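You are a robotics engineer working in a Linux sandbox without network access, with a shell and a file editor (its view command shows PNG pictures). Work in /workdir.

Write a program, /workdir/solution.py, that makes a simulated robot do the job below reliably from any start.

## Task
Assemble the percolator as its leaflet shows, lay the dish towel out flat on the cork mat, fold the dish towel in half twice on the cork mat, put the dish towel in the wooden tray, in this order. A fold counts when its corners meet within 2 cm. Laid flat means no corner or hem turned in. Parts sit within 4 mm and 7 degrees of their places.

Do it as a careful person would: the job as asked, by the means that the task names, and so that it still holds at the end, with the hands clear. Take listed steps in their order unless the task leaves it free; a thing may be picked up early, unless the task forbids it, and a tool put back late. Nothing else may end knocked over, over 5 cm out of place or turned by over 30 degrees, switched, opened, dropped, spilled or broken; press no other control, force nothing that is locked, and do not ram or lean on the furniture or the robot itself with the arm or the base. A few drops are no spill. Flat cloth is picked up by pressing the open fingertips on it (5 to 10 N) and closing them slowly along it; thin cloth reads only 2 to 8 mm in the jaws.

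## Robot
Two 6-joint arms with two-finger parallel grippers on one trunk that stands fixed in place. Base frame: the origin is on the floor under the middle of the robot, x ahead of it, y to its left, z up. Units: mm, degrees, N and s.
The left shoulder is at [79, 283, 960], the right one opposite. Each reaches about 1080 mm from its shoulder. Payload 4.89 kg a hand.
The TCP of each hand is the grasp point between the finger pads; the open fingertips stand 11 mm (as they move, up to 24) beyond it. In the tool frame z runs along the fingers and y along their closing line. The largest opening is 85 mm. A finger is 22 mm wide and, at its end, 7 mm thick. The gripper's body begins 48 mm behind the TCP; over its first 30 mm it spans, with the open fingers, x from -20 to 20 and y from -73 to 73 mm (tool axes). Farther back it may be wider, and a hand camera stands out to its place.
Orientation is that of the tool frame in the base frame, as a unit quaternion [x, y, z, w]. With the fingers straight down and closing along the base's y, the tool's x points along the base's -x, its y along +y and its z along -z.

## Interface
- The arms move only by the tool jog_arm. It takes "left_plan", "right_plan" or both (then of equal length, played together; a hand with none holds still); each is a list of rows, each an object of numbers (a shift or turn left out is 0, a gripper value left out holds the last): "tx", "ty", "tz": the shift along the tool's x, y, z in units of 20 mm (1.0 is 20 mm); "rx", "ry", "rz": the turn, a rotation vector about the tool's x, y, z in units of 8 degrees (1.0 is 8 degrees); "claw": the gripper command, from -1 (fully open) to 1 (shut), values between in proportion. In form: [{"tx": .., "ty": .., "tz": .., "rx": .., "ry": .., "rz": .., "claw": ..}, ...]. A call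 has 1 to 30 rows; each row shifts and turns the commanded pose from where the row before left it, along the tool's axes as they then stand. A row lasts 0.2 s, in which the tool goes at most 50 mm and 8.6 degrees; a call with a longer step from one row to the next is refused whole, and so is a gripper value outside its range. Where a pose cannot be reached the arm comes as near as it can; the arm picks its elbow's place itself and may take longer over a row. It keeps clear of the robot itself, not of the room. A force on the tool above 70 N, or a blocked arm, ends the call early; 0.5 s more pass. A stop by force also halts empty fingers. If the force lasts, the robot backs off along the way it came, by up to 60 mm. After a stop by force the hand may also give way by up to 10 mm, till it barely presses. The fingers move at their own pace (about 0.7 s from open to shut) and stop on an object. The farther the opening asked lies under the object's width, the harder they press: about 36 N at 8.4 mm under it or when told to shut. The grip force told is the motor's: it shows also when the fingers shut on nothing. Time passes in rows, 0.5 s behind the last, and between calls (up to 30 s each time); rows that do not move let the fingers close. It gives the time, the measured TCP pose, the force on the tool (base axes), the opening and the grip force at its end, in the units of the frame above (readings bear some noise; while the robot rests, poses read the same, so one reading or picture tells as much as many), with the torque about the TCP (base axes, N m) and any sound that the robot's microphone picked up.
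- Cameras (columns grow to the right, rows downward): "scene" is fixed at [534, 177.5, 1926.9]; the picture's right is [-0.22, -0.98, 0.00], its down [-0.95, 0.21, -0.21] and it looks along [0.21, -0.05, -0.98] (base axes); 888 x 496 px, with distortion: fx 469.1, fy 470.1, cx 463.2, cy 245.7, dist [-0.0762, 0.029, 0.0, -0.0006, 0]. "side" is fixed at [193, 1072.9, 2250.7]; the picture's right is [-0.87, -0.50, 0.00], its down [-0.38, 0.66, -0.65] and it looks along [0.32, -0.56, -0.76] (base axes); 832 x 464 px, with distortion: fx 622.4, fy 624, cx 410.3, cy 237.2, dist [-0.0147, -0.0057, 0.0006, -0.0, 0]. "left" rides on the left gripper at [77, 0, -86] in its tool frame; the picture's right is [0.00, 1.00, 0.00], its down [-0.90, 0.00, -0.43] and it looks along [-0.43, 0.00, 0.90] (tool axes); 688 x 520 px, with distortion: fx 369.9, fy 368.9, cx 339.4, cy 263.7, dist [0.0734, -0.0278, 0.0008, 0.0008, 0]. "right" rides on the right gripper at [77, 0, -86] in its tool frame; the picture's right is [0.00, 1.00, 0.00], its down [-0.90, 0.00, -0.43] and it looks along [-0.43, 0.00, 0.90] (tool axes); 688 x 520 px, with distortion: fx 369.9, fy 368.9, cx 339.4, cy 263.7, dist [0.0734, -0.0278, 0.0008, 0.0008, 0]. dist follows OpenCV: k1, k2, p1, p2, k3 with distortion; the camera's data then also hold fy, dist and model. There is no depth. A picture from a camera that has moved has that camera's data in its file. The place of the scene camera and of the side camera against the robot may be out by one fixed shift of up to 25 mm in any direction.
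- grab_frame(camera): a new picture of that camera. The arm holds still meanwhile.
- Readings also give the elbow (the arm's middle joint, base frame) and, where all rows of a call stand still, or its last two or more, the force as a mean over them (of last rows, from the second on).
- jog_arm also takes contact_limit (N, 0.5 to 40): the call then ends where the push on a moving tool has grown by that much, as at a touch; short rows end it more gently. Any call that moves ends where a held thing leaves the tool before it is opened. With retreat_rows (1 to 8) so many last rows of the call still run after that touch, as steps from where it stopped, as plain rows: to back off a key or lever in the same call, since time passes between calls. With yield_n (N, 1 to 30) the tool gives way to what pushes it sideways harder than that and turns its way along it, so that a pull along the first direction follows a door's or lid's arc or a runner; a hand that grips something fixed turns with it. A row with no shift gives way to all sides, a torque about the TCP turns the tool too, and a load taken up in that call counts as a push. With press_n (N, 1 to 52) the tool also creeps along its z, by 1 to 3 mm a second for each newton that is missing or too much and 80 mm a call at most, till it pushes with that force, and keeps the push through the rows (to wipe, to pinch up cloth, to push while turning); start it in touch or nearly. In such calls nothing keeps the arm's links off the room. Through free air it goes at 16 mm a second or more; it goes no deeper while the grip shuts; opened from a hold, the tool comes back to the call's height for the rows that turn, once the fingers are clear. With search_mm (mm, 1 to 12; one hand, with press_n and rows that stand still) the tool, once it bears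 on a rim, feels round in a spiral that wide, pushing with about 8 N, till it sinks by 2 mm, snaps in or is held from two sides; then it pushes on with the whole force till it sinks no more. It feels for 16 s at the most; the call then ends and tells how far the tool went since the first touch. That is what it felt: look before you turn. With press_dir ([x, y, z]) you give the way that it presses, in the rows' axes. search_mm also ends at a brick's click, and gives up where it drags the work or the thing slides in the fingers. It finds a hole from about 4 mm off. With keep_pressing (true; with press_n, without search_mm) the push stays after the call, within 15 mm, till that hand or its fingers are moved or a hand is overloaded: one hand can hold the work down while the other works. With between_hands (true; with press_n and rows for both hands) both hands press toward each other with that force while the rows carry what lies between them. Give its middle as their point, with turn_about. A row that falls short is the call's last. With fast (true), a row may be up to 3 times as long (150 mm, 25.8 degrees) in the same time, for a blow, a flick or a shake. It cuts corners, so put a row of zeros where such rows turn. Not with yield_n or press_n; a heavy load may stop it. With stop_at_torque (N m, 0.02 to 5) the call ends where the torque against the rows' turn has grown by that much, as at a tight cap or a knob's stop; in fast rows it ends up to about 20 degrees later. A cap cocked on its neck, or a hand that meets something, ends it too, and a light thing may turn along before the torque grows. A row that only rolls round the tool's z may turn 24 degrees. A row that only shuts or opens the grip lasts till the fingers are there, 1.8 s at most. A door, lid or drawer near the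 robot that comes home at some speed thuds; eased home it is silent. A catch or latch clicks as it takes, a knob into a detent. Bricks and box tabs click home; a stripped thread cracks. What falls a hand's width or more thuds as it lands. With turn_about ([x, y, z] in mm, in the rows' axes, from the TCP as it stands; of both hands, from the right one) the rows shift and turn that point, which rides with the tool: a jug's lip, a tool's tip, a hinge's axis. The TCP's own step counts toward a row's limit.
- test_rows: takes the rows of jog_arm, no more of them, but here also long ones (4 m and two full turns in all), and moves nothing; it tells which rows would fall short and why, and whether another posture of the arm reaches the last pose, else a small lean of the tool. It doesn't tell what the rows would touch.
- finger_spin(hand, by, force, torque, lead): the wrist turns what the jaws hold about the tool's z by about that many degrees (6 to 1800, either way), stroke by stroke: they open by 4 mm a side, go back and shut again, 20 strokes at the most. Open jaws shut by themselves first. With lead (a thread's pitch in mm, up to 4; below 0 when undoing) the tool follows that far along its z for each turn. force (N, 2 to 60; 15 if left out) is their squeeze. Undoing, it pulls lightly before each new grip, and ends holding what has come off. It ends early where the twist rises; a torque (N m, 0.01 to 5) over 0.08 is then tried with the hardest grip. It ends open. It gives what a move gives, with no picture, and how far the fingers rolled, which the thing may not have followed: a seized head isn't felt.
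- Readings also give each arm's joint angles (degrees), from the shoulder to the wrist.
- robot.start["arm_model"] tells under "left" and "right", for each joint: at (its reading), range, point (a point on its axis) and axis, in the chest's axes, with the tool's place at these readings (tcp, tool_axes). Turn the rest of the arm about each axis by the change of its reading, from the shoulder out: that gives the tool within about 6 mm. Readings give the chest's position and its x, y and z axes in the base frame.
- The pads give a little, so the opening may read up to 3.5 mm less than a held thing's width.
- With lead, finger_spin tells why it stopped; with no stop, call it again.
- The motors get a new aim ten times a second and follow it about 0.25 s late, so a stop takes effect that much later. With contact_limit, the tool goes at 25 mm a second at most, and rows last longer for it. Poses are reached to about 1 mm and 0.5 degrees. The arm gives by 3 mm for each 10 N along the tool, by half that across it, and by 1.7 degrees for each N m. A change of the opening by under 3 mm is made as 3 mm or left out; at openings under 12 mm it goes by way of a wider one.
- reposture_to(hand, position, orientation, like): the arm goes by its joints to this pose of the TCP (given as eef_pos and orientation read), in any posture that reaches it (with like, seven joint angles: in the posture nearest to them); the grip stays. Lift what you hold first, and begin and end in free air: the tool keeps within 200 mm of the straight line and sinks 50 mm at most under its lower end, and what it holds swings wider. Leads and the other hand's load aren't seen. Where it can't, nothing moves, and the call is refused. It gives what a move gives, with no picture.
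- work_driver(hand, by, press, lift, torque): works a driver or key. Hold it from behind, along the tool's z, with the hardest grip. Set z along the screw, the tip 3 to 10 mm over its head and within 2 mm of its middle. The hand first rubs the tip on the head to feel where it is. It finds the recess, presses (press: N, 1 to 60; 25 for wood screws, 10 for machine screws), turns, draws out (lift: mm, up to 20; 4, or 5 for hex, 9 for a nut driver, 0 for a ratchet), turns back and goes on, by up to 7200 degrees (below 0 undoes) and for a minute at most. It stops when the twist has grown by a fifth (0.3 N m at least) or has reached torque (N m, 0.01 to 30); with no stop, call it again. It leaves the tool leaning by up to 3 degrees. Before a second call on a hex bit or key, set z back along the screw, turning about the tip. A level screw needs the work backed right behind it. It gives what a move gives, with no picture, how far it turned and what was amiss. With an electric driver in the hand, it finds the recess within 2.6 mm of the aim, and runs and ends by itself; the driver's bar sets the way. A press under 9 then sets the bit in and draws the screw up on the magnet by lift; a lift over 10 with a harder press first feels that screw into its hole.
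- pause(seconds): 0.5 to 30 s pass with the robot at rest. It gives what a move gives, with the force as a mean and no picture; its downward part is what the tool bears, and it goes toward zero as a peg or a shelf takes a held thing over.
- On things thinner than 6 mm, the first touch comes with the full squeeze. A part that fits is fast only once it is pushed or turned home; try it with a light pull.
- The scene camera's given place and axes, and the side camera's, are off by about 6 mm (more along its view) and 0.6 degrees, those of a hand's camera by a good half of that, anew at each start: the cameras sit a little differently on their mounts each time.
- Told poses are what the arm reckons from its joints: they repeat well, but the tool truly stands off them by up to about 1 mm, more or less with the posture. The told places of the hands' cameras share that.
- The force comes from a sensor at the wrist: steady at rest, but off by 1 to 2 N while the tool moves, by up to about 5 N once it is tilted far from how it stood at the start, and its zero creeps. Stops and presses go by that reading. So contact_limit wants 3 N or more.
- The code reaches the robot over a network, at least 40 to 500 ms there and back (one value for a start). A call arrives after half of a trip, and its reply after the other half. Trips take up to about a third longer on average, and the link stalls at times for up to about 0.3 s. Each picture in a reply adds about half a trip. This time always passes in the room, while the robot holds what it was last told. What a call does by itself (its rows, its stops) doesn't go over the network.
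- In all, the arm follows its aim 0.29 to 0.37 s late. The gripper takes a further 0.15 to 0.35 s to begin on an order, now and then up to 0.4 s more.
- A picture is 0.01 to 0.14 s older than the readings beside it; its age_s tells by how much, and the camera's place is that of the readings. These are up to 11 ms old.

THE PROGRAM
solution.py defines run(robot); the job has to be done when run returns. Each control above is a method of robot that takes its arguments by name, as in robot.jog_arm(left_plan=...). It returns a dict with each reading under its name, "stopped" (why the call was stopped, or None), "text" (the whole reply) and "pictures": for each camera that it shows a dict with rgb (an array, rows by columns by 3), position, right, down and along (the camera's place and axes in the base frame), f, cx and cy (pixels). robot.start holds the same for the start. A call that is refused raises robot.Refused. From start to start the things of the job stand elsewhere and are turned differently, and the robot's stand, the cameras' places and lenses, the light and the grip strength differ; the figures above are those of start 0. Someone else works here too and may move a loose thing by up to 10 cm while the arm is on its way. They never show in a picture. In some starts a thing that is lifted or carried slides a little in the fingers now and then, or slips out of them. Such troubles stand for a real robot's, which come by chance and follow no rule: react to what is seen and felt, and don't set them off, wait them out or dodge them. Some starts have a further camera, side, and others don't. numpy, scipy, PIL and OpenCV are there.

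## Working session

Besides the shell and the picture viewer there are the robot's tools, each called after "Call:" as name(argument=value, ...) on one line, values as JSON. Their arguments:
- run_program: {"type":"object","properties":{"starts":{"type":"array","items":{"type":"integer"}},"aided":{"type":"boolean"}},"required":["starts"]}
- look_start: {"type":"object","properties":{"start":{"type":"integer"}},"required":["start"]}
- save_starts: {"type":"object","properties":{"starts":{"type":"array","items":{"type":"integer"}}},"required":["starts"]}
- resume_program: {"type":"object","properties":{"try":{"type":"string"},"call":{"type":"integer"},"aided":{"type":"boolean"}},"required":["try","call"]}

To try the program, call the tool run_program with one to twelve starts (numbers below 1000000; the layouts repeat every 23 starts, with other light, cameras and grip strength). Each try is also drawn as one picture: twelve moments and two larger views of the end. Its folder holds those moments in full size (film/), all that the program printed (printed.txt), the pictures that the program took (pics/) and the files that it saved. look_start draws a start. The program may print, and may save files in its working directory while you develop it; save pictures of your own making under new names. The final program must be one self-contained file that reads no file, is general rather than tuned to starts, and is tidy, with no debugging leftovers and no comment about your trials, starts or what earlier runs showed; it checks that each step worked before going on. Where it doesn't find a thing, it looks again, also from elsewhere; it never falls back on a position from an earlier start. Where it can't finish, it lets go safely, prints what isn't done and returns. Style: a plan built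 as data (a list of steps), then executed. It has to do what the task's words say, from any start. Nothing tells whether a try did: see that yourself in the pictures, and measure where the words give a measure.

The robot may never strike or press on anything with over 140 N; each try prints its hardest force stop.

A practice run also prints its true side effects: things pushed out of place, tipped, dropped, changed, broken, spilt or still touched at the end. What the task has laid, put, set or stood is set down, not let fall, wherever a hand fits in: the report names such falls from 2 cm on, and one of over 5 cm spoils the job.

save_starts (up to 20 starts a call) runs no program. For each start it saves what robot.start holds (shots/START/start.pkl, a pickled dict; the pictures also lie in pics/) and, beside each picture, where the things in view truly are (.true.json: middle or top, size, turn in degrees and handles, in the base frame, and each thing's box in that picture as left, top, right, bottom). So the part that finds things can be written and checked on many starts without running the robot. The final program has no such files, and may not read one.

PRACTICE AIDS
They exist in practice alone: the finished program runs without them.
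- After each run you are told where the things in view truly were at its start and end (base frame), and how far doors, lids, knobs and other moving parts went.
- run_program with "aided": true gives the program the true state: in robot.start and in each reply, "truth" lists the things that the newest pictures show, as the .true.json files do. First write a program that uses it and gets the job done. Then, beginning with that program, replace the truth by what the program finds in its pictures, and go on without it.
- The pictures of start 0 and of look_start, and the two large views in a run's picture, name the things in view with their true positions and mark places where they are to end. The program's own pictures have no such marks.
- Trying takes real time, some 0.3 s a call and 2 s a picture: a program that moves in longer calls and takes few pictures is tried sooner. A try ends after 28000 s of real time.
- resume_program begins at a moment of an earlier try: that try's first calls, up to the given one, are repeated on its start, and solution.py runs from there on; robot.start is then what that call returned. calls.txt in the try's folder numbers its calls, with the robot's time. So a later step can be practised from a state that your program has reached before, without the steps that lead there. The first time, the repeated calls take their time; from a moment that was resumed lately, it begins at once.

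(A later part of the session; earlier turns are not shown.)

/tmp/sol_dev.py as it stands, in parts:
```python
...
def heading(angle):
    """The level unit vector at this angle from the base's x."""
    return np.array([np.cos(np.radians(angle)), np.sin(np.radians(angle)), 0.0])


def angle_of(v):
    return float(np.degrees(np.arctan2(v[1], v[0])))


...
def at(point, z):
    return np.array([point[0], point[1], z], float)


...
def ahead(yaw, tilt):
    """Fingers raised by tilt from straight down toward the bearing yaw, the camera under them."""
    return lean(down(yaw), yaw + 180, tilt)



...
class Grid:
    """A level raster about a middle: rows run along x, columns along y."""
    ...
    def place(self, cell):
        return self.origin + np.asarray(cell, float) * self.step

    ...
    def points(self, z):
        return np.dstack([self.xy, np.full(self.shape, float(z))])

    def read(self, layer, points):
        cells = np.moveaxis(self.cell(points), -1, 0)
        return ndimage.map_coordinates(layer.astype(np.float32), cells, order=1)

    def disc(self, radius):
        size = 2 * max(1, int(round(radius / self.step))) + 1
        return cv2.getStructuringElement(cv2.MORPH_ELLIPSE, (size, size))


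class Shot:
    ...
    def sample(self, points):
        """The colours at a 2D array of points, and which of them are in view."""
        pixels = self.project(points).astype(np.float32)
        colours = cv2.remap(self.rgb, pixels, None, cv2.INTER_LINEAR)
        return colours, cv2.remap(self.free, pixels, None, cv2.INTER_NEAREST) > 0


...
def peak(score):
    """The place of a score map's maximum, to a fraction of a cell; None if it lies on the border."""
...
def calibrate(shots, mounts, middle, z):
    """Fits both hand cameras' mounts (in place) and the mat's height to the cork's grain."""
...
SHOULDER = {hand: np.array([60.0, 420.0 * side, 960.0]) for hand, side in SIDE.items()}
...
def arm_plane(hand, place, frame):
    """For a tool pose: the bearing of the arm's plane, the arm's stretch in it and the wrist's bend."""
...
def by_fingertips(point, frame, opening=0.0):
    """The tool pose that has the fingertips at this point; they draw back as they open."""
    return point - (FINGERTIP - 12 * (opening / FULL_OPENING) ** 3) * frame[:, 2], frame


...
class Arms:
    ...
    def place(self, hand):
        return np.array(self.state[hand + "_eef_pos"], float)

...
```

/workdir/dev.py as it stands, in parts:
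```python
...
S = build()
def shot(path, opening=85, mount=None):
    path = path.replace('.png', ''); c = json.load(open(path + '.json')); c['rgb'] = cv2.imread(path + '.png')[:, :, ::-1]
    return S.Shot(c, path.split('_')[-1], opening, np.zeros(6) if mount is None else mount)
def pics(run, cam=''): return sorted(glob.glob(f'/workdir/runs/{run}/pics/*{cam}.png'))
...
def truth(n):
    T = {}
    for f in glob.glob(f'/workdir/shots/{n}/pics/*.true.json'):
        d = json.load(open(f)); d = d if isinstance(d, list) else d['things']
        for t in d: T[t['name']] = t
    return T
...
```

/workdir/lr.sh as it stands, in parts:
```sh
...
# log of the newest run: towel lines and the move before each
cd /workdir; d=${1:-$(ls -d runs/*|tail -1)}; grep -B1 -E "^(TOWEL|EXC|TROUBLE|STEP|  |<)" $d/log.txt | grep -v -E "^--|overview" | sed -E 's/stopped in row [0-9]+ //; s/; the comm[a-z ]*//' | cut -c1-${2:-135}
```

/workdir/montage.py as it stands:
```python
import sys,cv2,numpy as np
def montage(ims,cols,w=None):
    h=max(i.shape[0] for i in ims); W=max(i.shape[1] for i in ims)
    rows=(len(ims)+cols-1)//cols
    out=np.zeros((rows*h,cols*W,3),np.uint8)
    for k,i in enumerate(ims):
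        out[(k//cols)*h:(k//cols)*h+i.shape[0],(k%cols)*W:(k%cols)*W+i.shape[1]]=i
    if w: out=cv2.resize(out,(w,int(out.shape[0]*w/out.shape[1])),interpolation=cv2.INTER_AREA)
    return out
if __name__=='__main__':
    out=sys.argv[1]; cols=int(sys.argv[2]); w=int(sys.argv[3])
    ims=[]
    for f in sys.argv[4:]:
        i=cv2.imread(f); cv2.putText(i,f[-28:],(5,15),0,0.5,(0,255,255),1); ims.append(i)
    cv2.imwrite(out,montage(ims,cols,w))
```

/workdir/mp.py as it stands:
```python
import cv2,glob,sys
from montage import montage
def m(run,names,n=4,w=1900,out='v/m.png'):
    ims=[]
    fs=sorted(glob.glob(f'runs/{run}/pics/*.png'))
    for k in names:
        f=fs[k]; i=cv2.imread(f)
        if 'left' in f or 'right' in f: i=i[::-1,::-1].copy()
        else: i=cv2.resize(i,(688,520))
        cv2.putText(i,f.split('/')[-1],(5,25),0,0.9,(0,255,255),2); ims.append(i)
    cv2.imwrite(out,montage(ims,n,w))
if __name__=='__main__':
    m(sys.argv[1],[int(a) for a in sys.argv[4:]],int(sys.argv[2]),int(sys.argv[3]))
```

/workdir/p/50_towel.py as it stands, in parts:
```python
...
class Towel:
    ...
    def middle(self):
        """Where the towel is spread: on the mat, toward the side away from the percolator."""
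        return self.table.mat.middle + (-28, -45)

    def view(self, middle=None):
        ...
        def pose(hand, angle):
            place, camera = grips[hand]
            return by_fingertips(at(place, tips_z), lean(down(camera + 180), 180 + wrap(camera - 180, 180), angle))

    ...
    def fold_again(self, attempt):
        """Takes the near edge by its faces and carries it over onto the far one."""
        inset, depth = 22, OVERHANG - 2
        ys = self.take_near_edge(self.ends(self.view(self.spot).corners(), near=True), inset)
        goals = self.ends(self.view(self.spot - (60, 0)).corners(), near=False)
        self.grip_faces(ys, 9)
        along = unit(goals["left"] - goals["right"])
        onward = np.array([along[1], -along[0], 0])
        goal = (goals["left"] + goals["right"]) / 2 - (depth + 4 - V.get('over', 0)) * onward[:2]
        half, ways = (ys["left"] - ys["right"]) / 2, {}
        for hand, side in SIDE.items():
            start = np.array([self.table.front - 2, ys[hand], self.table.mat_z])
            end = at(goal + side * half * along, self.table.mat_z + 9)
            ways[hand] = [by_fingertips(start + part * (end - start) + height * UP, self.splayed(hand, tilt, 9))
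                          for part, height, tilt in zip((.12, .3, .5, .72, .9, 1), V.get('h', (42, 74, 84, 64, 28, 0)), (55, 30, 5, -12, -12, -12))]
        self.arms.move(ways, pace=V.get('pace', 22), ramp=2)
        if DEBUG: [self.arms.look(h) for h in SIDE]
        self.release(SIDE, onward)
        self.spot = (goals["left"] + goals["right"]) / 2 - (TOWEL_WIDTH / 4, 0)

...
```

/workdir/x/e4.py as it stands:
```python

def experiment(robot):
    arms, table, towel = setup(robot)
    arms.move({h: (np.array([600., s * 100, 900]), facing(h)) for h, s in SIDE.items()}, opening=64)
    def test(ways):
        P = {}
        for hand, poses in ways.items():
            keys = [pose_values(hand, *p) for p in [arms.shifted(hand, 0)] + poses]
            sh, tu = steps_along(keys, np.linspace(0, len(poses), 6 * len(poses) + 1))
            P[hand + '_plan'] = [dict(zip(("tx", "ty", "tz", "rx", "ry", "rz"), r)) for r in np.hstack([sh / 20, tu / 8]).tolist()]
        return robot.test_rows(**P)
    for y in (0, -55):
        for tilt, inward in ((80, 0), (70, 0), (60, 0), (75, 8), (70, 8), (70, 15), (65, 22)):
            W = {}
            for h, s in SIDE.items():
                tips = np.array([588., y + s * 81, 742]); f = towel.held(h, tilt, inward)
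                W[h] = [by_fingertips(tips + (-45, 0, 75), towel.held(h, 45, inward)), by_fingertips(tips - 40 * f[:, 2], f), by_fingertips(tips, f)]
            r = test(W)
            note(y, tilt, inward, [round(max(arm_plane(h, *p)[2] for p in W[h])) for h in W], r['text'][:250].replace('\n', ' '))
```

Call:
resume_program(try="024_start2", call=102, aided=true)

```text
start 2: the program ran to its end; ended at 244 s after 15 calls; force stops 0; side effects: none; picture: runs/027_start2/film.png
truly, at the start (base frame, mm): coffee pot middle [930.0, 392.0, 797.0], turned 65.0 degrees; pump stem middle [697.0, 555.0, 804.0], turned 10.0 degrees; coffee basket middle [672.0, 450.0, 758.0], turned 102.0 degrees; spreader plate middle [793.0, 398.0, 746.0], turned -170.0 degrees; coffee pot lid middle [833.0, 560.0, 759.0], turned -136.0 degrees; dish towel middle [831.0, 94.0, 765.0], its own corners [[706.0, 59.0, 760.0], [794.0, 73.0, 745.0], [962.0, 106.0, 745.0], [770.0, 143.0, 750.0]], 19% lying open; cork mat top [810.0, 40.0, 744.0], turned -90.0 degrees; wooden tray top [790.0, -383.0, 746.0], turned -90.0 degrees
truly, at the end (base frame, mm): coffee pot middle [930.0, 392.0, 797.0], turned 65.0 degrees; pump stem middle [697.0, 555.0, 804.0], turned 10.0 degrees; coffee basket middle [672.0, 450.0, 758.0], turned 102.0 degrees; spreader plate middle [793.0, 398.0, 746.0], turned -170.0 degrees; coffee pot lid middle [833.0, 560.0, 759.0], turned -136.0 degrees; dish towel middle [813.0, -46.0, 748.0], its own corners [[890.0, 51.0, 749.0], [877.0, 55.0, 747.0], [883.0, 52.0, 747.0], [881.0, 51.0, 756.0]], 26% lying open; cork mat top [810.0, 40.0, 744.0], turned -90.0 degrees; wooden tray top [790.0, -383.0, 746.0], turned -90.0 degrees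; percolator leaflet middle [1135.0, 203.0, 873.0], turned -89.0 degrees; wooden tray middle [790.0, -383.0, 757.0], turned -90.0 degrees
```

Call:
resume_program(try="024_start2", call=102, aided=true)

```text
start 2: the program ran to its end; ended at 244 s after 15 calls; force stops 0; side effects: none; picture: runs/028_start2/film.png
truly, at the start (base frame, mm): coffee pot middle [930.0, 392.0, 797.0], turned 65.0 degrees; pump stem middle [697.0, 555.0, 804.0], turned 10.0 degrees; coffee basket middle [672.0, 450.0, 758.0], turned 102.0 degrees; spreader plate middle [793.0, 398.0, 746.0], turned -170.0 degrees; coffee pot lid middle [833.0, 560.0, 759.0], turned -136.0 degrees; dish towel middle [831.0, 94.0, 765.0], its own corners [[706.0, 59.0, 760.0], [794.0, 73.0, 745.0], [962.0, 106.0, 745.0], [770.0, 143.0, 750.0]], 19% lying open; cork mat top [810.0, 40.0, 744.0], turned -90.0 degrees; wooden tray top [790.0, -383.0, 746.0], turned -90.0 degrees
truly, at the end (base frame, mm): coffee pot middle [930.0, 392.0, 797.0], turned 65.0 degrees; pump stem middle [697.0, 555.0, 804.0], turned 10.0 degrees; coffee basket middle [672.0, 450.0, 758.0], turned 102.0 degrees; spreader plate middle [793.0, 398.0, 746.0], turned -170.0 degrees; coffee pot lid middle [833.0, 560.0, 759.0], turned -136.0 degrees; dish towel middle [809.0, -48.0, 748.0], its own corners [[881.0, 49.0, 749.0], [882.0, 50.0, 747.0], [889.0, 46.0, 748.0], [872.0, 49.0, 755.0]], 26% lying open; cork mat top [810.0, 40.0, 744.0], turned -90.0 degrees; wooden tray top [790.0, -383.0, 746.0], turned -90.0 degrees; percolator leaflet middle [1135.0, 203.0, 873.0], turned -89.0 degrees; wooden tray middle [790.0, -383.0, 757.0], turned -90.0 degrees
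```

Call:
resume_program(try="024_start2", call=102, aided=true)

```text
start 2: the program ran to its end; ended at 245 s after 15 calls; force stops 0; side effects: none; picture: runs/029_start2/film.png
truly, at the start (base frame, mm): coffee pot middle [930.0, 392.0, 797.0], turned 65.0 degrees; pump stem middle [697.0, 555.0, 804.0], turned 10.0 degrees; coffee basket middle [672.0, 450.0, 758.0], turned 102.0 degrees; spreader plate middle [793.0, 398.0, 746.0], turned -170.0 degrees; coffee pot lid middle [833.0, 560.0, 759.0], turned -136.0 degrees; dish towel middle [831.0, 94.0, 765.0], its own corners [[706.0, 59.0, 760.0], [794.0, 73.0, 745.0], [962.0, 106.0, 745.0], [770.0, 143.0, 750.0]], 19% lying open; cork mat top [810.0, 40.0, 744.0], turned -90.0 degrees; wooden tray top [790.0, -383.0, 746.0], turned -90.0 degrees
truly, at the end (base frame, mm): coffee pot middle [930.0, 392.0, 797.0], turned 65.0 degrees; pump stem middle [697.0, 555.0, 804.0], turned 10.0 degrees; coffee basket middle [672.0, 450.0, 758.0], turned 102.0 degrees; spreader plate middle [793.0, 398.0, 746.0], turned -170.0 degrees; coffee pot lid middle [833.0, 560.0, 759.0], turned -136.0 degrees; dish towel middle [803.0, -47.0, 748.0], its own corners [[880.0, 52.0, 749.0], [870.0, 51.0, 747.0], [876.0, 47.0, 747.0], [871.0, 52.0, 754.0]], 25% lying open; cork mat top [810.0, 40.0, 744.0], turned -90.0 degrees; wooden tray top [790.0, -383.0, 746.0], turned -90.0 degrees; percolator leaflet middle [1135.0, 203.0, 873.0], turned -89.0 degrees; wooden tray middle [790.0, -383.0, 757.0], turned -90.0 degrees
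```

```bash
cd /workdir && for d in $(ls -d runs/*|tail -3); do grep -E "STEP|pinched|laid|done|EXC" $d/log.txt; done
```

```text
STEP {'over': 12}
TOWEL pinched [[574,56,745],[862,56,748],[869,52,749],[578,55,743]] 0.51 757.0 spread 295
TOWEL laid [[869,52,768],[877,55,748],[883,53,747],[869,51,766]] 0.25 770.0 spread 25
TOWEL done [[890,51,749],[877,55,747],[883,52,747],[881,51,756]] 0.26 764.0 spread 14
STEP {'over': 4, 'h': (30, 50, 52, 40, 20, 0)}
TOWEL pinched [[573,55,745],[865,52,748],[873,48,749],[578,54,743]] 0.51 757.0 spread 300
TOWEL laid [[859,52,767],[884,50,748],[890,45,749],[858,51,766]] 0.26 769.0 spread 37
TOWEL done [[881,49,749],[882,50,747],[889,46,748],[872,49,755]] 0.26 761.0 spread 19
STEP {'over': 4, 'h': (45, 90, 118, 95, 50, 0)}
TOWEL pinched [[574,56,745],[866,52,748],[873,48,749],[578,55,743]] 0.51 757.0 spread 299
TOWEL laid [[860,52,766],[870,51,749],[877,47,749],[859,51,765]] 0.24 769.0 spread 25
TOWEL done [[880,52,749],[870,51,747],[876,47,747],[871,52,754]] 0.25 767.0 spread 10
```

```bash
cd /workdir && sed -i "s/V.get('h', (42, 74, 84, 64, 28, 0))/(45, 90, 118, 95, 50, 0)/; s/depth + 4 - V.get('over', 0)/depth + 1/; s/pace=V.get('pace', 22)/pace=22/" p/50_towel.py; cat src/e4.py | head -90; ls runs/006_start1/pics/*.png | tr '\n' ' ' | sed 's#runs/006_start1/pics/##g'; python3 mp.py 006_start1 3 1800 4 5 6 7 8 9
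```

```text
CAM_AT = np.array([77., 0, -86]); CAM_AX = np.array([-0.431, 0, 0.902])
def view(target, R, dist): return np.array(target) - R @ (CAM_AT + dist * CAM_AX), R
def run(robot):
    print('wall', time.time())
    b = Bot(robot)
    def T(n): return [t for t in b.last['truth'] if t['name'] == n][0]
    mat = np.array(T('cork mat')['top'])
    for yaw, pitch, d in [(0, 15, 330), (55, 0, 270), (0, -22, 270), (-55, 0, 270)]:
        b.move(left=view(mat + [-60, 190, 0], down(yaw, pitch), d), right=view(mat + [-60, -190, 0], down(yaw, pitch), d))
        b.pic('left'); b.pic('right')
    b.move(left=view(mat + [-80, 420, 0], down(0, 12), 400), right=([550, -350, 1000], down()))
    b.pic('left')
    b.move(left=view(mat + [70, 420, 0], down(0, 12), 400))
    b.pic('left')
    pot = T('coffee pot'); a = np.radians(pot['yaw']); c = np.array(pot['centre'])
    pc = c[:2] - 11.5 * np.array([np.cos(a), np.sin(a)])
    b.move(left=view([pc[0], pc[1], 855], down(0, 0), 170)); b.pic('left')
    for name, w, depth, seat in [('pump stem', 7, 12, 871), ('coffee basket', 13, 12, 850), ('spreader plate', 15, 8, 862), ('coffee pot lid', 23, 12, 887)]:
        t = T(name); c = np.array(t['centre']); top = t['foot_top_z'][1]
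        b.move(left=([c[0], c[1], 920], down(), w + 14))
        b.move(left=([c[0] + 10, c[1], top + 24 + 25], down())); b.pic('left')
        c = np.array(T(name)['centre'])
        b.move(left=([c[0], c[1], top + 24 + 10], down()))
        b.move(left=([c[0], c[1], top + 23 - depth], down()), opts=dict(contact_limit=6))
        b.grip(left=0 if w < 9 else w - 8)
        b.pic('left')
        h = top - 740
        b.move(left=([c[0], c[1], 885 + h + 23 - depth], down()))
        print(T(name))
        b.move(left=([pc[0], pc[1], 885 + h + 23 - depth], down()))
        b.pic('left')
        if name == 'pump stem':
            b.move(left=([pc[0], pc[1], 862 + h + 23 - depth], down())); b.pic('left')
        b.move(left=([pc[0], pc[1], seat + 23 - depth - 6], down()), opts=dict(contact_limit=4))
        print(T(name))
        b.grip(left=w + 10)
        b.move(left=([pc[0], pc[1], 935], down()))
        b.pic('left')
        print(T(name), T('coffee pot'))
        if name == 'pump stem': pc = np.array(T(name)['centre'][:2])
    print('wall', time.time())
000_left.png 000_right.png 000_scene.png 000_side.png 002_left.png 003_right.png 005_left.png 006_right.png 009_left.png 010_right.png 012_left.png 013_right.png 015_left.png 018_left.png 020_left.png 023_left.png 028_left.png 032_left.png 034_left.png 039_left.png 043_left.png 048_left.png 051_left.png 056_left.png 059_left.png 064_left.png 068_left.png 072_left.png 076_left.png 081_left.png 084_left.png 089_left.png 
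```

View /workdir/v/m.png

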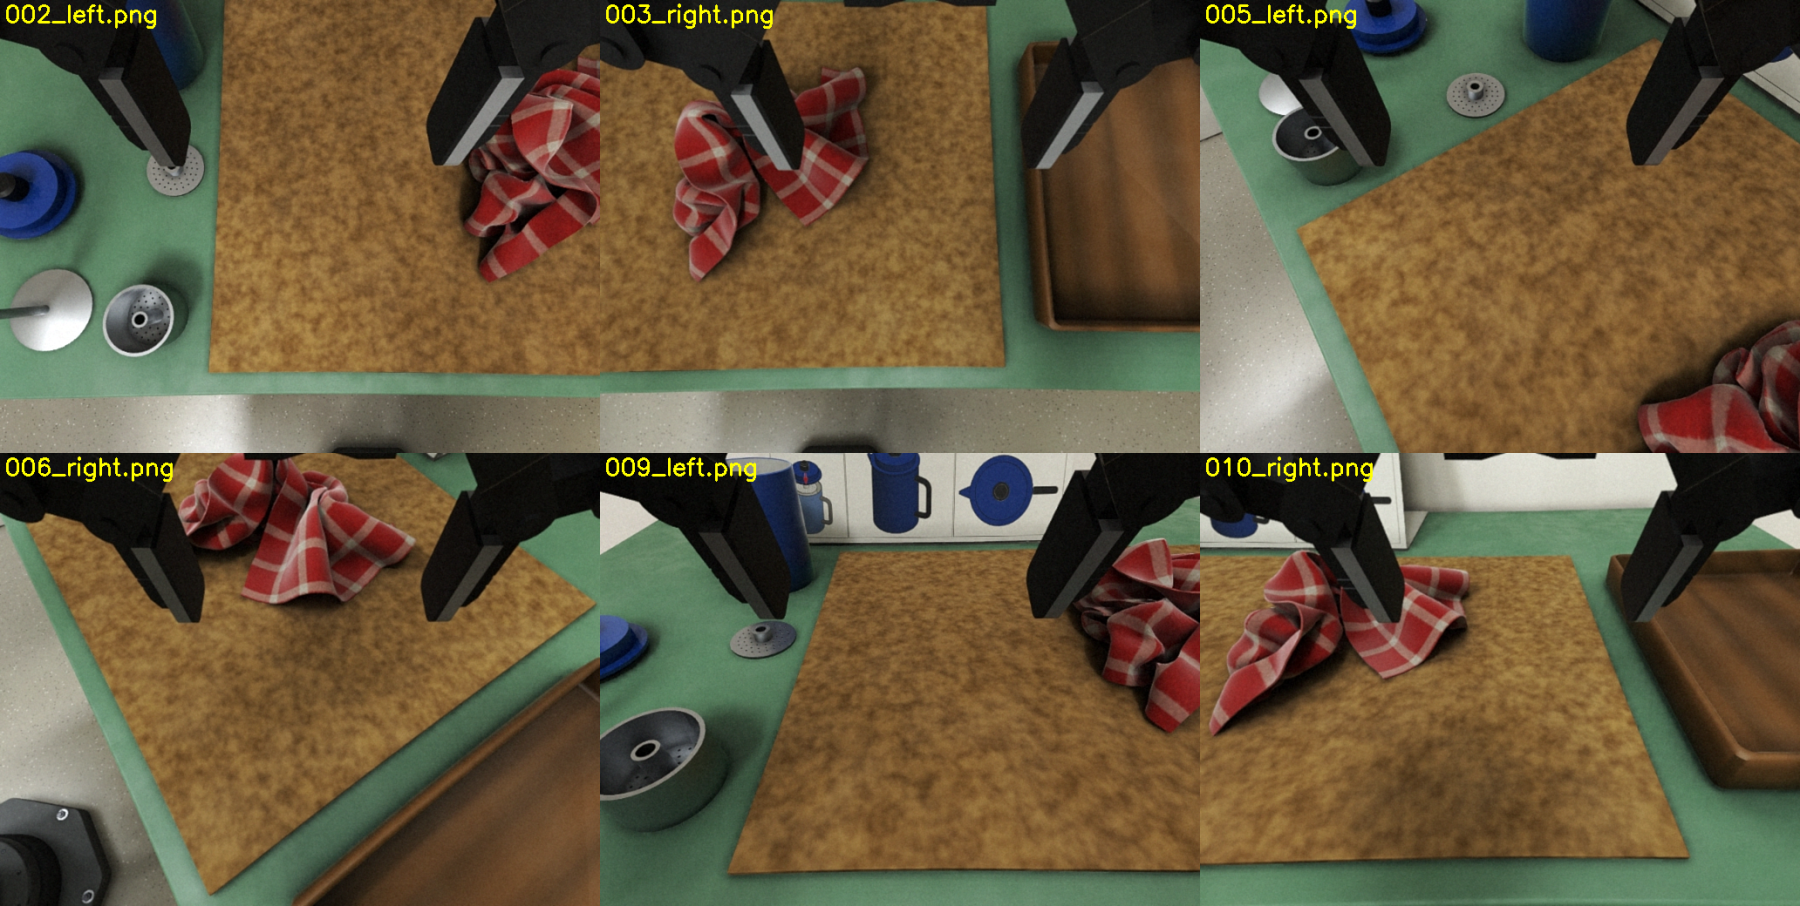

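```bash
cd /workdir && python3 mp.py 006_start1 5 2000 12 13 14 15 16 17 18 19 20 21 22 23 24 25 26 27 28 29 30 31
```

```text
(no output)
```

View /workdir/v/m.png

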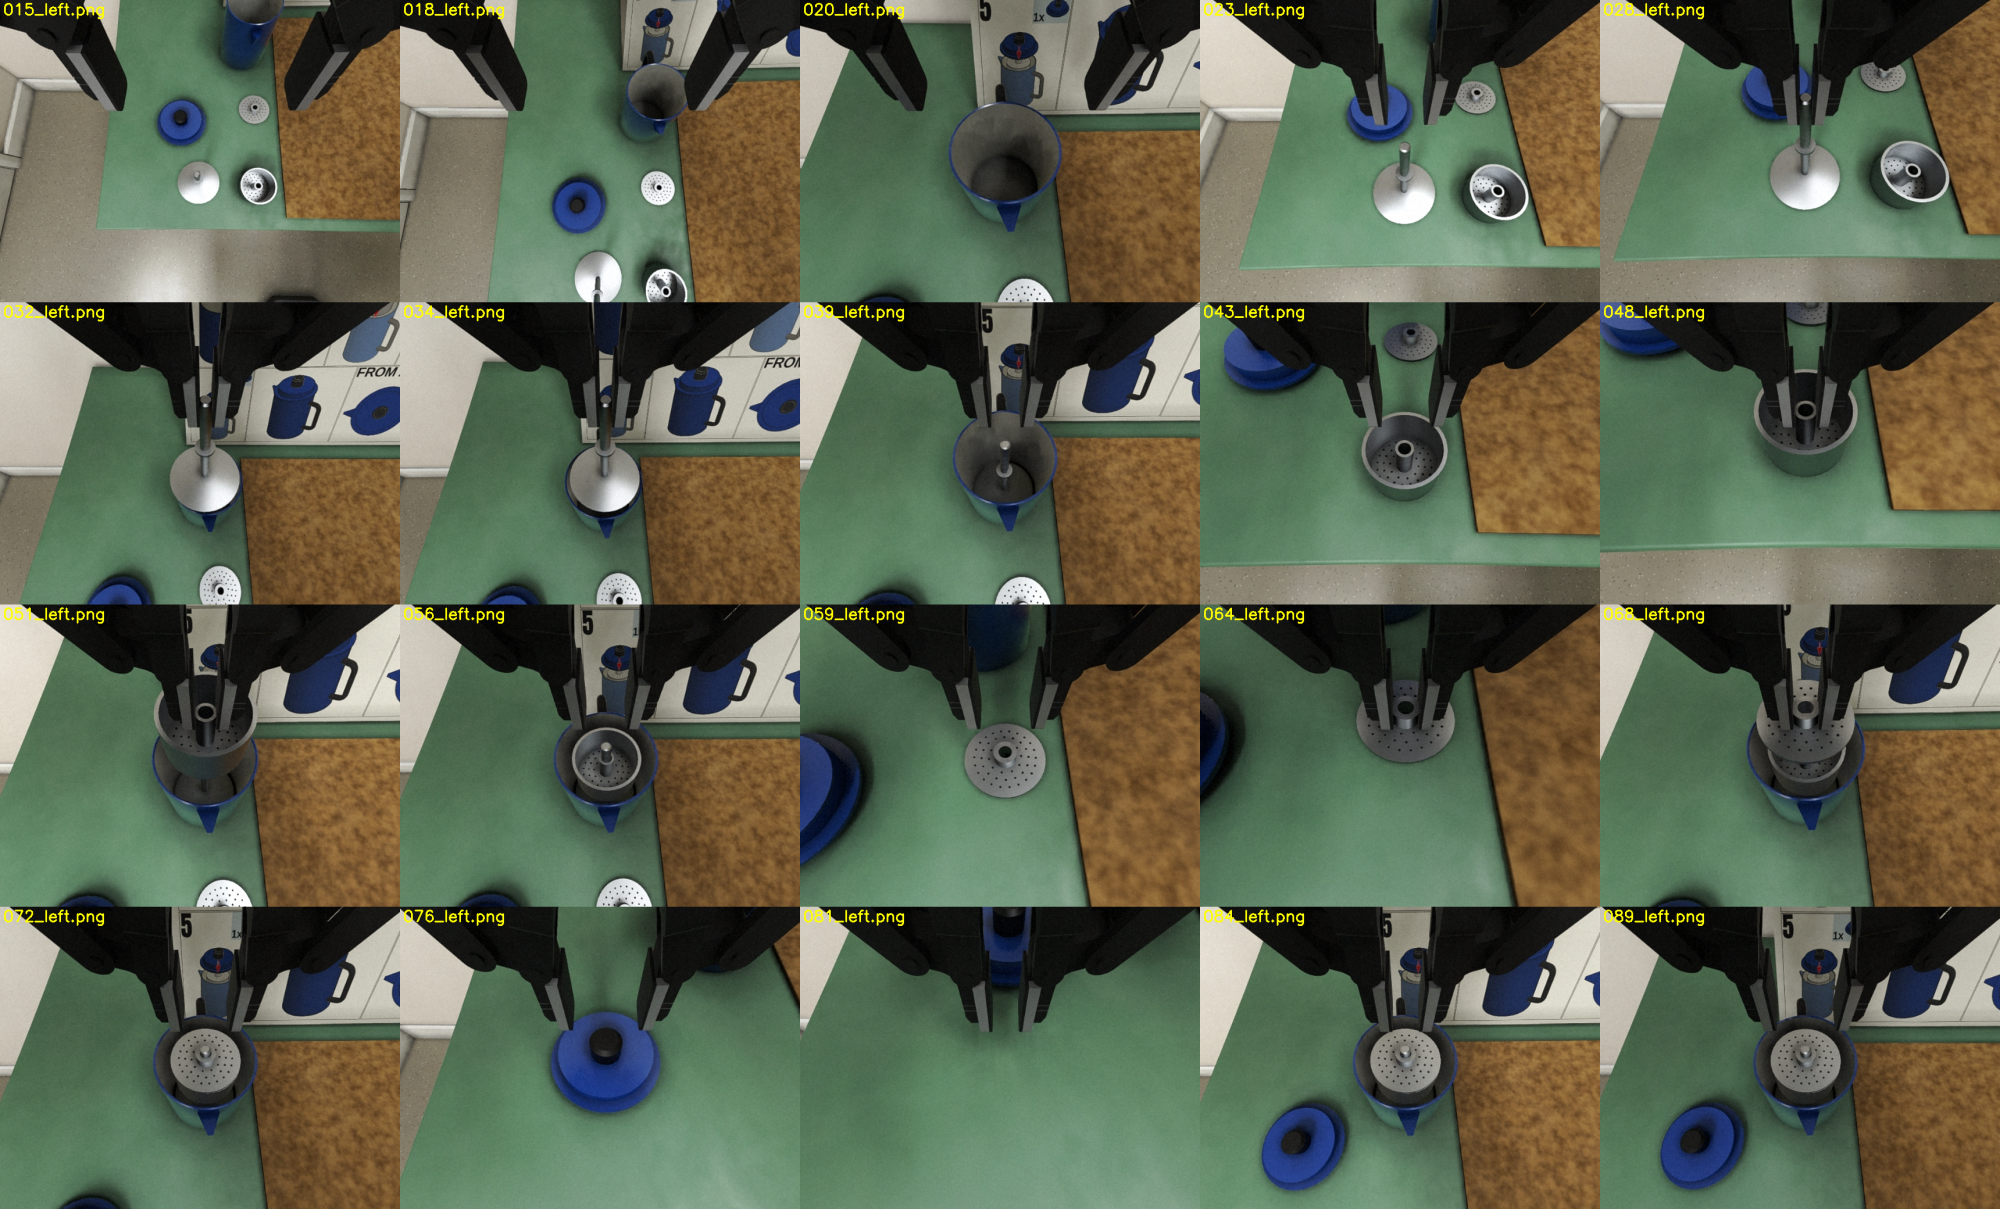

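```bash
cd /workdir && cat > p/25_part_sight.py <<'E'


# ---------------------------------------------------------------- seeing the percolator's parts

def edge_field(shot, grid, z):
    """The edges seen from above, as strength (0 to 1) times exp(2i * direction), and what is in view."""
    colours, seen = shot.sample(grid.points(z))
    pixel = max(grid.step, (shot.pose()[0][2] - z) / shot.focal[0]) / grid.step
    logs = np.log(colours + 12)
    slopes = sum(part * pixel * ndimage.gaussian_filter(logs, (0.8 * pixel, 0.8 * pixel, 0), order=order)
                 for part, order in ((1, (1, 0, 0)), (1j, (0, 1, 0))))
    field = (slopes ** 2).sum(axis=2)
    strength = np.sqrt(np.abs(field)) + 1e-6
    seen = cv2.erode(seen.astype(np.uint8), grid.disc(2 * pixel * grid.step))
    return seen * field / (strength * (strength + 0.06)), seen.astype(np.float32)


def circle_scores(field, seen, step, radius):
    """For each place as a circle's middle: the edges along that circle, and the share of it in view."""
    reach = int(radius / step) + 2
    offsets = np.subtract(*np.meshgrid(np.arange(-reach, reach + 1), -1j * np.arange(-reach, reach + 1), indexing="ij"))
    ring = np.maximum(0, 1 - np.abs(np.abs(offsets) - radius / step))
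    ring /= ring.sum()
    facing_out = ring * np.exp(2j * np.angle(offsets))

    def summed(layer, weights):
        return cv2.filter2D(layer.astype(np.float32), -1, weights.astype(np.float32), borderType=cv2.BORDER_CONSTANT)

    return summed(field.real, facing_out.real) + summed(field.imag, facing_out.imag), summed(seen, ring)
E
cat > pdev.py <<'E'
from dev import *
import re,pickle,os
S.note=lambda *a:None
def load(run):
    fs=pics(run)[4:] if any('side' in f for f in pics(run)) else pics(run)[3:]
    cache=f'/tmp/{run}.pkl'; n=int(run.split('start')[1]); T=truth(n); mat=np.array(T['cork mat']['top'])
    if os.path.exists(cache): M=pickle.load(open(cache,'rb'))
    else:
        M={h:np.zeros(6) for h in S.SIDE}; S.calibrate([shot(f,85,M['left' if 'left' in f else 'right']) for f in fs[:8]],M,mat[:2],744.); pickle.dump(M,open(cache,'wb'))
    W=[85,85,85,21,8,8,8,17,27,13,13,23,29,15,15,25,37,23,23,33]
    return [shot(f,w,M['left']) for f,w in zip(fs[8:],W)],T
E
python3 - <<'E'
from pdev import *
sz={}
for n in range(23):
    for k,t in truth(n).items():
        if k in('coffee pot','pump stem','coffee basket','spreader plate','coffee pot lid'): sz.setdefault(k,set()).add(tuple(np.round(t['size'])))
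print(sz)
ims=[]
for name,views,rs,zs in (('pump stem',(0,3,4),(2,40),(0,132)),('coffee basket',(0,8,9),(2,33),(0,42)),('spreader plate',(0,1,12,13),(2,33),(0,18)),('coffee pot lid',(0,1,16),(6,50),(0,44)),('coffee pot',(1,2,7),(30,50),(100,122))):
    R=np.arange(*rs,.25); Z=np.arange(*zs,1. if zs[1]-zs[0]<60 else 2); acc=np.zeros((len(Z),len(R))); cnt=acc*0+.5
    for run in ('006_start1','006_start19','006_start22'):
        sh,T=load(run); c=np.array(T[name]['centre'][:2],float)
        if name=='coffee pot': c-=11.5*S.heading(T[name]['yaw'])[:2]
        g=S.Grid(c,rs[1]+3,rs[1]+3,.25); th=np.linspace(0,2*np.pi,120,endpoint=False)
        P=c+R[:,None,None]*np.stack([np.cos(th),np.sin(th)],-1)
        for v in views:
            for i,z in enumerate(Z):
                if sh[v].pose()[0][2]<740+z+40: continue
                f,seen=S.edge_field(sh[v],g,740+z)
                acc[i]+=(g.read(f.real,P)*np.cos(2*th)+g.read(f.imag,P)*np.sin(2*th)).mean(1); cnt[i]+=g.read(seen,P).mean(1)
    sc=acc/cnt; mx=(S.ndimage.maximum_filter(sc,(5,5))==sc)&(sc>.25)
    print(name,sorted([(round(float(sc[i,j]),2),float(R[j]),float(Z[i])) for i,j in zip(*np.nonzero(mx))],reverse=True)[:9])
E
```

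```text
{'coffee pot': {(np.float64(143.0), np.float64(86.0), np.float64(115.0))}, 'pump stem': {(np.float64(74.0), np.float64(74.0), np.float64(128.0))}, 'coffee basket': {(np.float64(58.0), np.float64(58.0), np.float64(36.0))}, 'spreader plate': {(np.float64(58.0), np.float64(58.0), np.float64(12.0))}, 'coffee pot lid': {(np.float64(90.0), np.float64(90.0), np.float64(39.0))}}
pump stem [(0.69, 36.75, 2.0), (0.41, 3.0, 124.0), (0.39, 4.0, 126.0), (0.26, 8.25, 72.0)]
coffee basket [(0.77, 4.25, 34.0), (0.7, 28.75, 36.0), (0.55, 26.25, 35.0), (0.4, 31.75, 15.0), (0.4, 28.75, 0.0), (0.39, 32.5, 25.0), (0.37, 26.5, 2.0), (0.36, 25.5, 8.0), (0.3, 20.25, 4.0)]
spreader plate [(0.77, 4.5, 11.0), (0.74, 28.75, 2.0), (0.42, 7.75, 11.0), (0.32, 8.5, 3.0), (0.28, 13.25, 2.0)]
coffee pot lid [(0.69, 37.0, 19.0), (0.68, 12.0, 34.0), (0.64, 45.0, 7.0), (0.56, 14.0, 27.0), (0.53, 9.5, 39.0), (0.5, 39.75, 22.0), (0.49, 42.0, 16.0)]
coffee pot [(0.64, 41.5, 113.0), (0.32, 38.0, 100.0)]
```

```bash
cd /workdir && cat >> p/25_part_sight.py <<'E'


def find_circles(shots, circles, base_z, middle, reach, step):
    """How well a stack of level circles (radius, height) fits within reach of a middle, and where."""
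    margin = max(radius for radius, _ in circles) + 4
    grid = Grid(middle, reach + margin, reach + margin, step)
    edges, share = sum(np.array(circle_scores(*edge_field(shot, grid, base_z + height), step, radius))
                       for shot in shots for radius, height in circles)
    score = edges / np.maximum(share, 0.4 * len(shots) * len(circles))
    score[np.abs(grid.xy - middle[:2]).max(axis=2) > reach + margin / 2] = 0
    return float(score.max()), grid.place(peak(score))
E
cat > t_part.py <<'E'
from pdev import *
C={'pump stem':[(37,2),(37,2),(3.7,126)],'coffee basket':[(4.4,35),(28.8,36),(26.3,35.5)],'spreader plate':[(4.5,11.5),(28.8,2)],'coffee pot lid':[(45,7),(37.5,19.5),(12,34)],'coffee pot':[(43,113.5),(40,113.5)]}
near={'pump stem':(3,4),'coffee basket':(8,9),'spreader plate':(12,13),'coffee pot lid':(16,17),'coffee pot':(2,7,11,15)}
for run in ('006_start1','006_start6','006_start19','006_start22'):
    sh,T=load(run); mat=np.array(T['cork mat']['top'][:2]); print(run)
    for name,circ in C.items():
        c=np.array(T[name]['centre'][:2],float)
        if name=='coffee pot': c-=11.5*S.heading(T[name]['yaw'])[:2]
        s,p=S.find_circles(sh[:2],circ,740,mat+[-20,430],230,1.0)
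        others=[S.find_circles(sh[:2],circ,740,np.array(T[o]['centre'][:2],float),15,1.0)[0] for o in C if o!=name]
        o=f'{name:16s} {s:.2f} {p-c} others {max(others):.2f} |'
        for v in near[name]:
            if v<len(sh): s,p=S.find_circles([sh[v]],circ,740,c,6,.3); o+=f' {s:.2f} {p-c}'
        print(o)
E
sed -i 's/    return float(score.max()), grid.place(peak(score))/    place = peak(score)\n    return (0.0, middle) if place is None else (float(score.max()), grid.place(place))/' p/25_part_sight.py; time python3 t_part.py
```

```text
006_start1
pump stem        0.73 [ 0.33 -0.45] others 0.39 | 0.73 [ 0.7  -0.42] 0.71 [ 0.62 -0.43]
coffee basket    0.81 [1.16 0.94] others 0.38 | 0.87 [0.92 0.39] 0.74 [ 0.32 -0.01]
spreader plate   0.90 [ 0.29 -0.04] others 0.49 | 0.88 [1.08 0.01] 0.83 [ 1.02 -0.17]
coffee pot lid   0.78 [0.62 0.09] others 0.30 | 0.77 [13.3  -0.44] 0.09 [ 2.49 18.2 ]
coffee pot       0.71 [ 0.86 -0.05] others 0.36 | 0.49 [1.58 0.02] 0.60 [ 1.22 -0.01] 0.61 [1.18 0.07] 0.64 [1.22 0.1 ]
006_start6
pump stem        0.68 [0.34 0.14] others 0.43 | 0.67 [0.12 0.35] 0.70 [ 0.19 -0.22]
coffee basket    0.79 [0.61 1.1 ] others 0.41 | 0.84 [0.16 0.43] 0.65 [-0.31  0.8 ]
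spreader plate   0.85 [0.26 0.78] others 0.62 | 0.84 [0.48 0.75] 0.79 [0.48 0.77]
coffee pot lid   0.75 [0.75 0.07] others 0.34 | 0.72 [1.31 0.61] 0.58 [1.28 1.7 ]
coffee pot       0.66 [0.74 0.18] others 0.27 | 0.59 [1.53 0.48] 0.65 [0.63 0.75] 0.66 [0.65 0.42] 0.67 [0.99 0.49]
006_start19
pump stem        0.69 [-0.39 -0.03] others 0.38 | 0.71 [-0.38 -0.09] 0.71 [-0.34  0.  ]
coffee basket    0.79 [0.29 0.54] others 0.37 | 0.86 [-0.55 -0.28] 0.49 [-0.5  -0.65]
spreader plate   0.86 [-0.63  0.06] others 0.49 | 0.89 [-0.09 -0.44] 0.87 [-0.13 -0.15]
coffee pot lid   0.78 [-0.89  0.65] others 0.33 | 0.75 [-0.2  -0.28] 0.64 [ 0.33 -0.45]
coffee pot       0.73 [-0.75  0.94] others 0.27 | 0.61 [-0.43  0.07] 0.62 [-0.47 -0.1 ] 0.67 [-0.75  0.24] 0.66 [-0.66  0.  ]
006_start22
pump stem        0.67 [0.17 0.41] others 0.41 | 0.67 [-0.08  0.94] 0.68 [0.04 0.76]
coffee basket    0.76 [0.98 1.18] others 0.39 | 0.84 [-0.28  0.32] 0.67 [-0.53  0.6 ]
spreader plate   0.89 [0.25 0.26] others 0.54 | 0.88 [0.09 0.39] 0.86 [-0.4   0.82]
coffee pot lid   0.77 [0.38 0.02] others 0.35 | 0.75 [0.3  0.48] 0.65 [-0.4   1.43]
coffee pot       0.71 [-0.04  1.34] others 0.34 | 0.66 [0.58 1.22] 0.67 [0.56 1.23] 0.70 [0.73 0.91] 0.70 [0.71 1.  ]
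real	0m14.668s
user	0m14.256s
sys	0m0.822s
```

```bash
cd /workdir && grep -v " pic " runs/006_start6/log.txt | sed -E 's/\{.name.: (.[a-z ]*.).*centre.: (\[[^]]*\]).*/\1 \2/' | cut -c1-230 | tail -42 | head -30; cat runs/006_start6/printed.txt | tail -12 | cut -c1-330; grep -h "left the tool" runs/01[4-7]*/log.txt | cut -c1-60,120-220 | head -20
```

```text
66 move r1 t 79.6  l:[815, 593, 813] F[0, 0, 0] w36.7 r:[550, -350, 999] F[0, 0, 0] w85.3
67 move r4 t 81.4  l:[815, 594, 790] F[-1, 0, 0] w36.7 r:[550, -350, 999] F[0, 0, 0] w85.3
68 grip r2 t 82.8  l:[815, 594, 790] F[-1, 0, 0] w23.5 r:[550, -350, 999] F[0, 0, 0] w85.3
70 move r4 t 84.7  l:[816, 592, 935] F[-1, 1, -1] w23.5 r:[550, -350, 999] F[0, 0, 0] w85.3
{'name': 'coffee pot lid', 'centre': [816.0, 593.0, 905.0], 'size': [90.0, 90.0, 39.0], 'yaw': -112.0, 'tilt': 1, 'foot_top_z': [885.0, 925.0]}
71 move r5 t 86.4  l:[901, 449, 935] F[0, 0, 0] w23.5 r:[550, -350, 999] F[0, 0, 0] w85.3
73 move r4 t 89.0 stopped in row 1 (left hand): the force on the tool changed by as much l:[901, 450, 904] F[-1, 0, 0] w24.0 r:[550, -350, 999] F[-1, 0, 0] w85.3
{'name': 'coffee pot lid', 'centre': [901.0, 451.0, 874.0], 'size': [90.0, 90.0, 39.0], 'yaw': -112.0, 'tilt': 1, 'foot_top_z': [853.0, 895.0]}
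74 grip r2 t 90.4  l:[901, 450, 904] F[0, 0, 0] w33.2 r:[550, -350, 999] F[0, 0, 0] w85.3
75 move r3 t 91.4  l:[900, 450, 935] F[0, 0, 0] w33.2 r:[550, -350, 999] F[-1, 0, 0] w85.3
{'name': 'coffee pot lid', 'centre': [901.0, 450.0, 872.0], 'size': [90.0, 90.0, 39.0], 'yaw': -111.0, 'tilt': 5, 'foot_top_z': [848.0, 897.0]} {'name': 'coffee pot', 'centre': [899.0, 437.0, 797.0], 'size': [143.0, 86.0, 115.0], 'yaw': -101.0, 'tilt': 0, 'foot_top_z': [740.0, 855.0]}
wall 1798160592.6813788
 . pinch r116 t36 stopped in row 4 (right hand): the held th46,766] w45.5
 . pinch r109 t37 stopped in row 3 (right hand): the held th46,765] w49.9
 . pinch r866 t184 stopped in row 4 (right hand): the held t337,766] w45.6
 . pinch r928 t220 stopped in row 3 (right hand): the held t337,765] w51.1
 . pinch r1829 t546 stopped in row 5 (left hand): the held t386,1045] w65.1
 . open_out r461 t89 stopped in row 10 (left hand): the held-95,1302] w1.9
TROUBLE a move was stopped (stopped in row 10 (left hand): tmeasured one)
 . pinch r83 t43 stopped in row 5 (right hand): the held thi768] w42.9
 . lay_by_hem r858 t268 stopped in row 10 (left hand): the h2,-211,861] w1.9
TROUBLE a move was stopped (stopped in row 10 (left hand): tmeasured one)
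 . lay_by_hem r398 t126 stopped in row 5 (right hand): the h,-234,867] w0.0
TROUBLE a move was stopped (stopped in row 5 (right hand): tmeasured one)
 . lay_by_hem r1796 t509 stopped in row 4 (right hand): the 90,-189,837] w0.0
TROUBLE a move was stopped (stopped in row 4 (right hand): tmeasured one)grep: runs/006_start6/log.txt: No such file or directory
```

```bash
cd /workdir && grep -v " pic " runs/006_start6/printed.txt | sed -n '38,54p' | sed -E 's/ r:\[.*//' | cut -c1-260; python3 mp.py 006_start6 4 1600 24 25 26 27; grep -B3 -A3 "a move was stopped" runs/017_start{4,12,13}/log.txt | cut -c1-30,30-200 | sed -E 's/runs.017_//; s/log.txt//; s/; the comm[a-z ]*//' | grep -E "left the|TOWEL" | cut -c1-190
```

```text
52 move r1 t 63.4  l:[768, 465, 785] F[0, 0, 0] w29.7
53 move r2 t 64.9  l:[767, 464, 768] F[0, 0, -1] w29.7
54 grip r2 t 66.4  l:[767, 464, 768] F[0, 0, -1] w15.1
56 move r4 t 68.4 stopped in row 4 (left hand): the held thing left the tool; the comman l:[767, 464, 912] F[0, 0, -1] w7.3
{'name': 'spreader plate', 'centre': [763.0, 402.0, 749.0], 'size': [58.0, 58.0, 12.0], 'yaw': 36.0, 'tilt': 159, 'foot_top_z': [728.0, 769.0]}
57 move r3 t 69.8  l:[901, 450, 912] F[0, 0, 0] w7.3
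59 move r4 t 72.4 stopped in row 1 (left hand): the force on the tool changed by as much l:[901, 450, 882] F[-1, 0, -1] w8.1
{'name': 'spreader plate', 'centre': [763.0, 404.0, 746.0], 'size': [58.0, 58.0, 12.0], 'yaw': 38.0, 'tilt': 180, 'foot_top_z': [740.0, 752.0]}
60 grip r3 t 73.8  l:[901, 450, 883] F[-1, 0, 0] w24.8
61 move r4 t 75.0  l:[901, 450, 935] F[-1, 0, -1] w24.8
{'name': 'spreader plate', 'centre': [763.0, 404.0, 746.0], 'size': [58.0, 58.0, 12.0], 'yaw': 38.0, 'tilt': 180, 'foot_top_z': [740.0, 752.0]} {'name': 'coffee pot', 'centre': [899.0, 437.0, 797.0], 'size': [143.0, 86.0, 115.0], 'yaw': -101.0, 'tilt': 0, 'foo
63 move r2 t 76.9  l:[815, 592, 920] F[-1, 0, 0] w36.7
64 move r2 t 78.4  l:[825, 594, 828] F[0, 1, 0] w36.7
66 move r1 t 79.6  l:[815, 593, 813] F[0, 0, 0] w36.7
67 move r4 t 81.4  l:[815, 594, 790] F[-1, 0, 0] w36.7
68 grip r2 t 82.8  l:[815, 594, 790] F[-1, 0, 0] w23.5
70 move r4 t 84.7  l:[816, 592, 935] F[-1, 1, -1] w23.5
start4/-TOWEL pinched [[655,-271,745],[834,-135,746],[677,215,745],[890,40,746]] 0.61 758.0 spread 486
start4/- . lay_by_hem r398 t126 stopped in row 5 (right hand): the held thing left the tool[833,54,865] w2.1 r[629,-234,867] w0.0
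start4/:TROUBLE a move was stopped (stopped in row 5 (right hand): the held thing left the tool)
start13/-TOWEL hung [[999,-272,807],[1007,-220,1023],[989,133,1011],[969,121,813]] 0.18 1051.0 spread 454
start13/- . lay_by_hem r858 t268 stopped in row 10 (left hand): the held thing left the tool[761,101,862] w0.0 r[762,-211,861] w1.9
start13/:TROUBLE a move was stopped (stopped in row 10 (left hand): the held thing left the tool)
```

View /workdir/v/m.png

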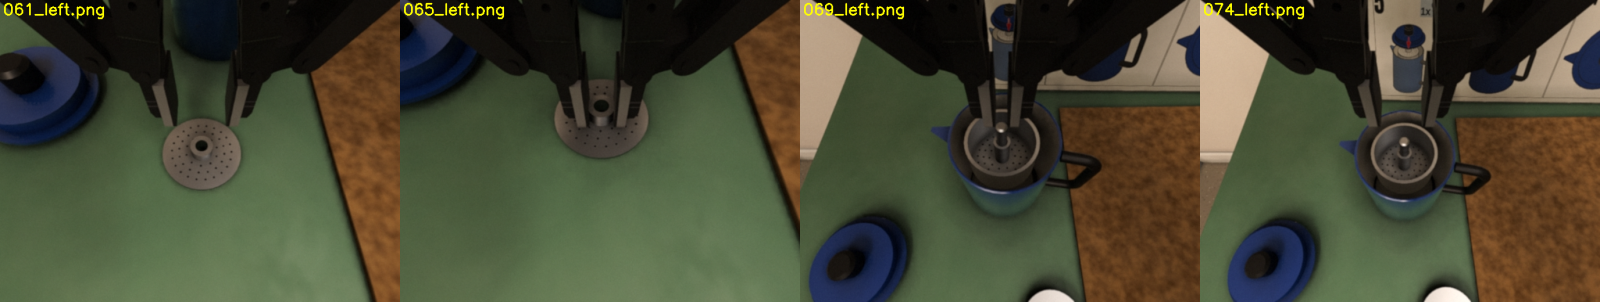

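```bash
cd /workdir && python3 - <<'E'
from dev import *
for n in range(23):
    T=truth(n); c=np.array(T['coffee pot']['centre'][:2])-11.5*S.heading(T['coffee pot']['yaw'])[:2]
    yaw=S.angle_of(c-S.SHOULDER['left'][:2]); L=[]
    for z in (1005,915):
        L.append(next(a for a in range(40) if S.arm_plane('left',*S.by_fingertips(S.at(c,z-23),S.ahead(yaw,a)))[1]<=804))
    o=''
    for k in ('pump stem','coffee basket','spreader plate','coffee pot lid'):
        d=np.array(T[k]['centre'][:2])-c; o+=f' {np.hypot(*d):4.0f}@{S.angle_of(d):4.0f}'
    print(n,int(T['cork mat']['top'][1]),c.round(0),int(T['coffee pot']['yaw']),L,o)
E
```

```text
0 -10 [951. 361.] -134 [6, 1]   260@ 160  304@-178  208@-166  189@ 130
1 -10 [934. 333.] 3 [4, 0]   278@ 162  273@-177  127@-171  193@ 143
2 40 [925. 382.] 65 [1, 0]   287@ 143  262@ 165  133@ 173  201@ 117
3 40 [925. 386.] 5 [1, 0]   275@ 173  239@ 142  180@-179  144@ 121
4 -10 [938. 387.] 62 [4, 0]   268@ 159  250@-166  164@-157  144@ 160
5 -10 [944. 313.] -83 [6, 1]   305@ 149  285@ 171  151@ 163  148@  90
6 90 [901. 448.] -101 [0, 0]   262@ 149  262@-179  135@ 173  168@ 121
7 40 [896. 402.] -8 [0, 0]   273@ 151  236@ 175  131@-164  193@ 115
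8 90 [932. 495.] 98 [3, 0]   299@ 168  314@-168  177@-164  199@ 146
9 -10 [892. 346.] -7 [0, 0]   269@ 149  228@-176  130@-175  131@  98
10 -10 [946. 404.] -148 [5, 0]   288@ 168  217@ 143  274@-168  157@ 175
11 -10 [917. 426.] 87 [0, 0]   265@ 166  259@-163  158@-154  140@ 158
12 -10 [920. 346.] -35 [1, 0]   326@ 154  243@ 177  149@ 179  201@ 124
13 -10 [913. 376.] -37 [0, 0]   249@ 158  256@-176  131@-174  169@ 126
14 -60 [880. 317.] -15 [0, 0]   202@ 141  247@-178  152@ 170  130@ 111
15 -10 [931. 319.] -10 [3, 0]   283@ 139  251@ 159  144@ 173  169@ 119
16 -10 [910. 313.] 49 [0, 0]   274@ 138  253@ 168  149@ 148  204@ 109
17 90 [947. 430.] -125 [5, 0]   173@ 151  253@ 175  164@-170  168@  96
18 -10 [922. 319.] 146 [2, 0]   255@ 174  304@ 146  165@ 165  203@ 122
19 -110 [862. 238.] 108 [0, 0]   213@ 156  187@-178  192@ 117  180@  81
20 -110 [932. 244.] 171 [6, 1]   287@ 177  296@ 144  143@ 172  190@ 125
21 -10 [889. 368.] -7 [0, 0]   286@ 148  235@ 172  139@ 179  143@ 108
22 -110 [885. 218.] 106 [0, 0]   292@ 157  233@-179  138@ 173  217@ 131
```

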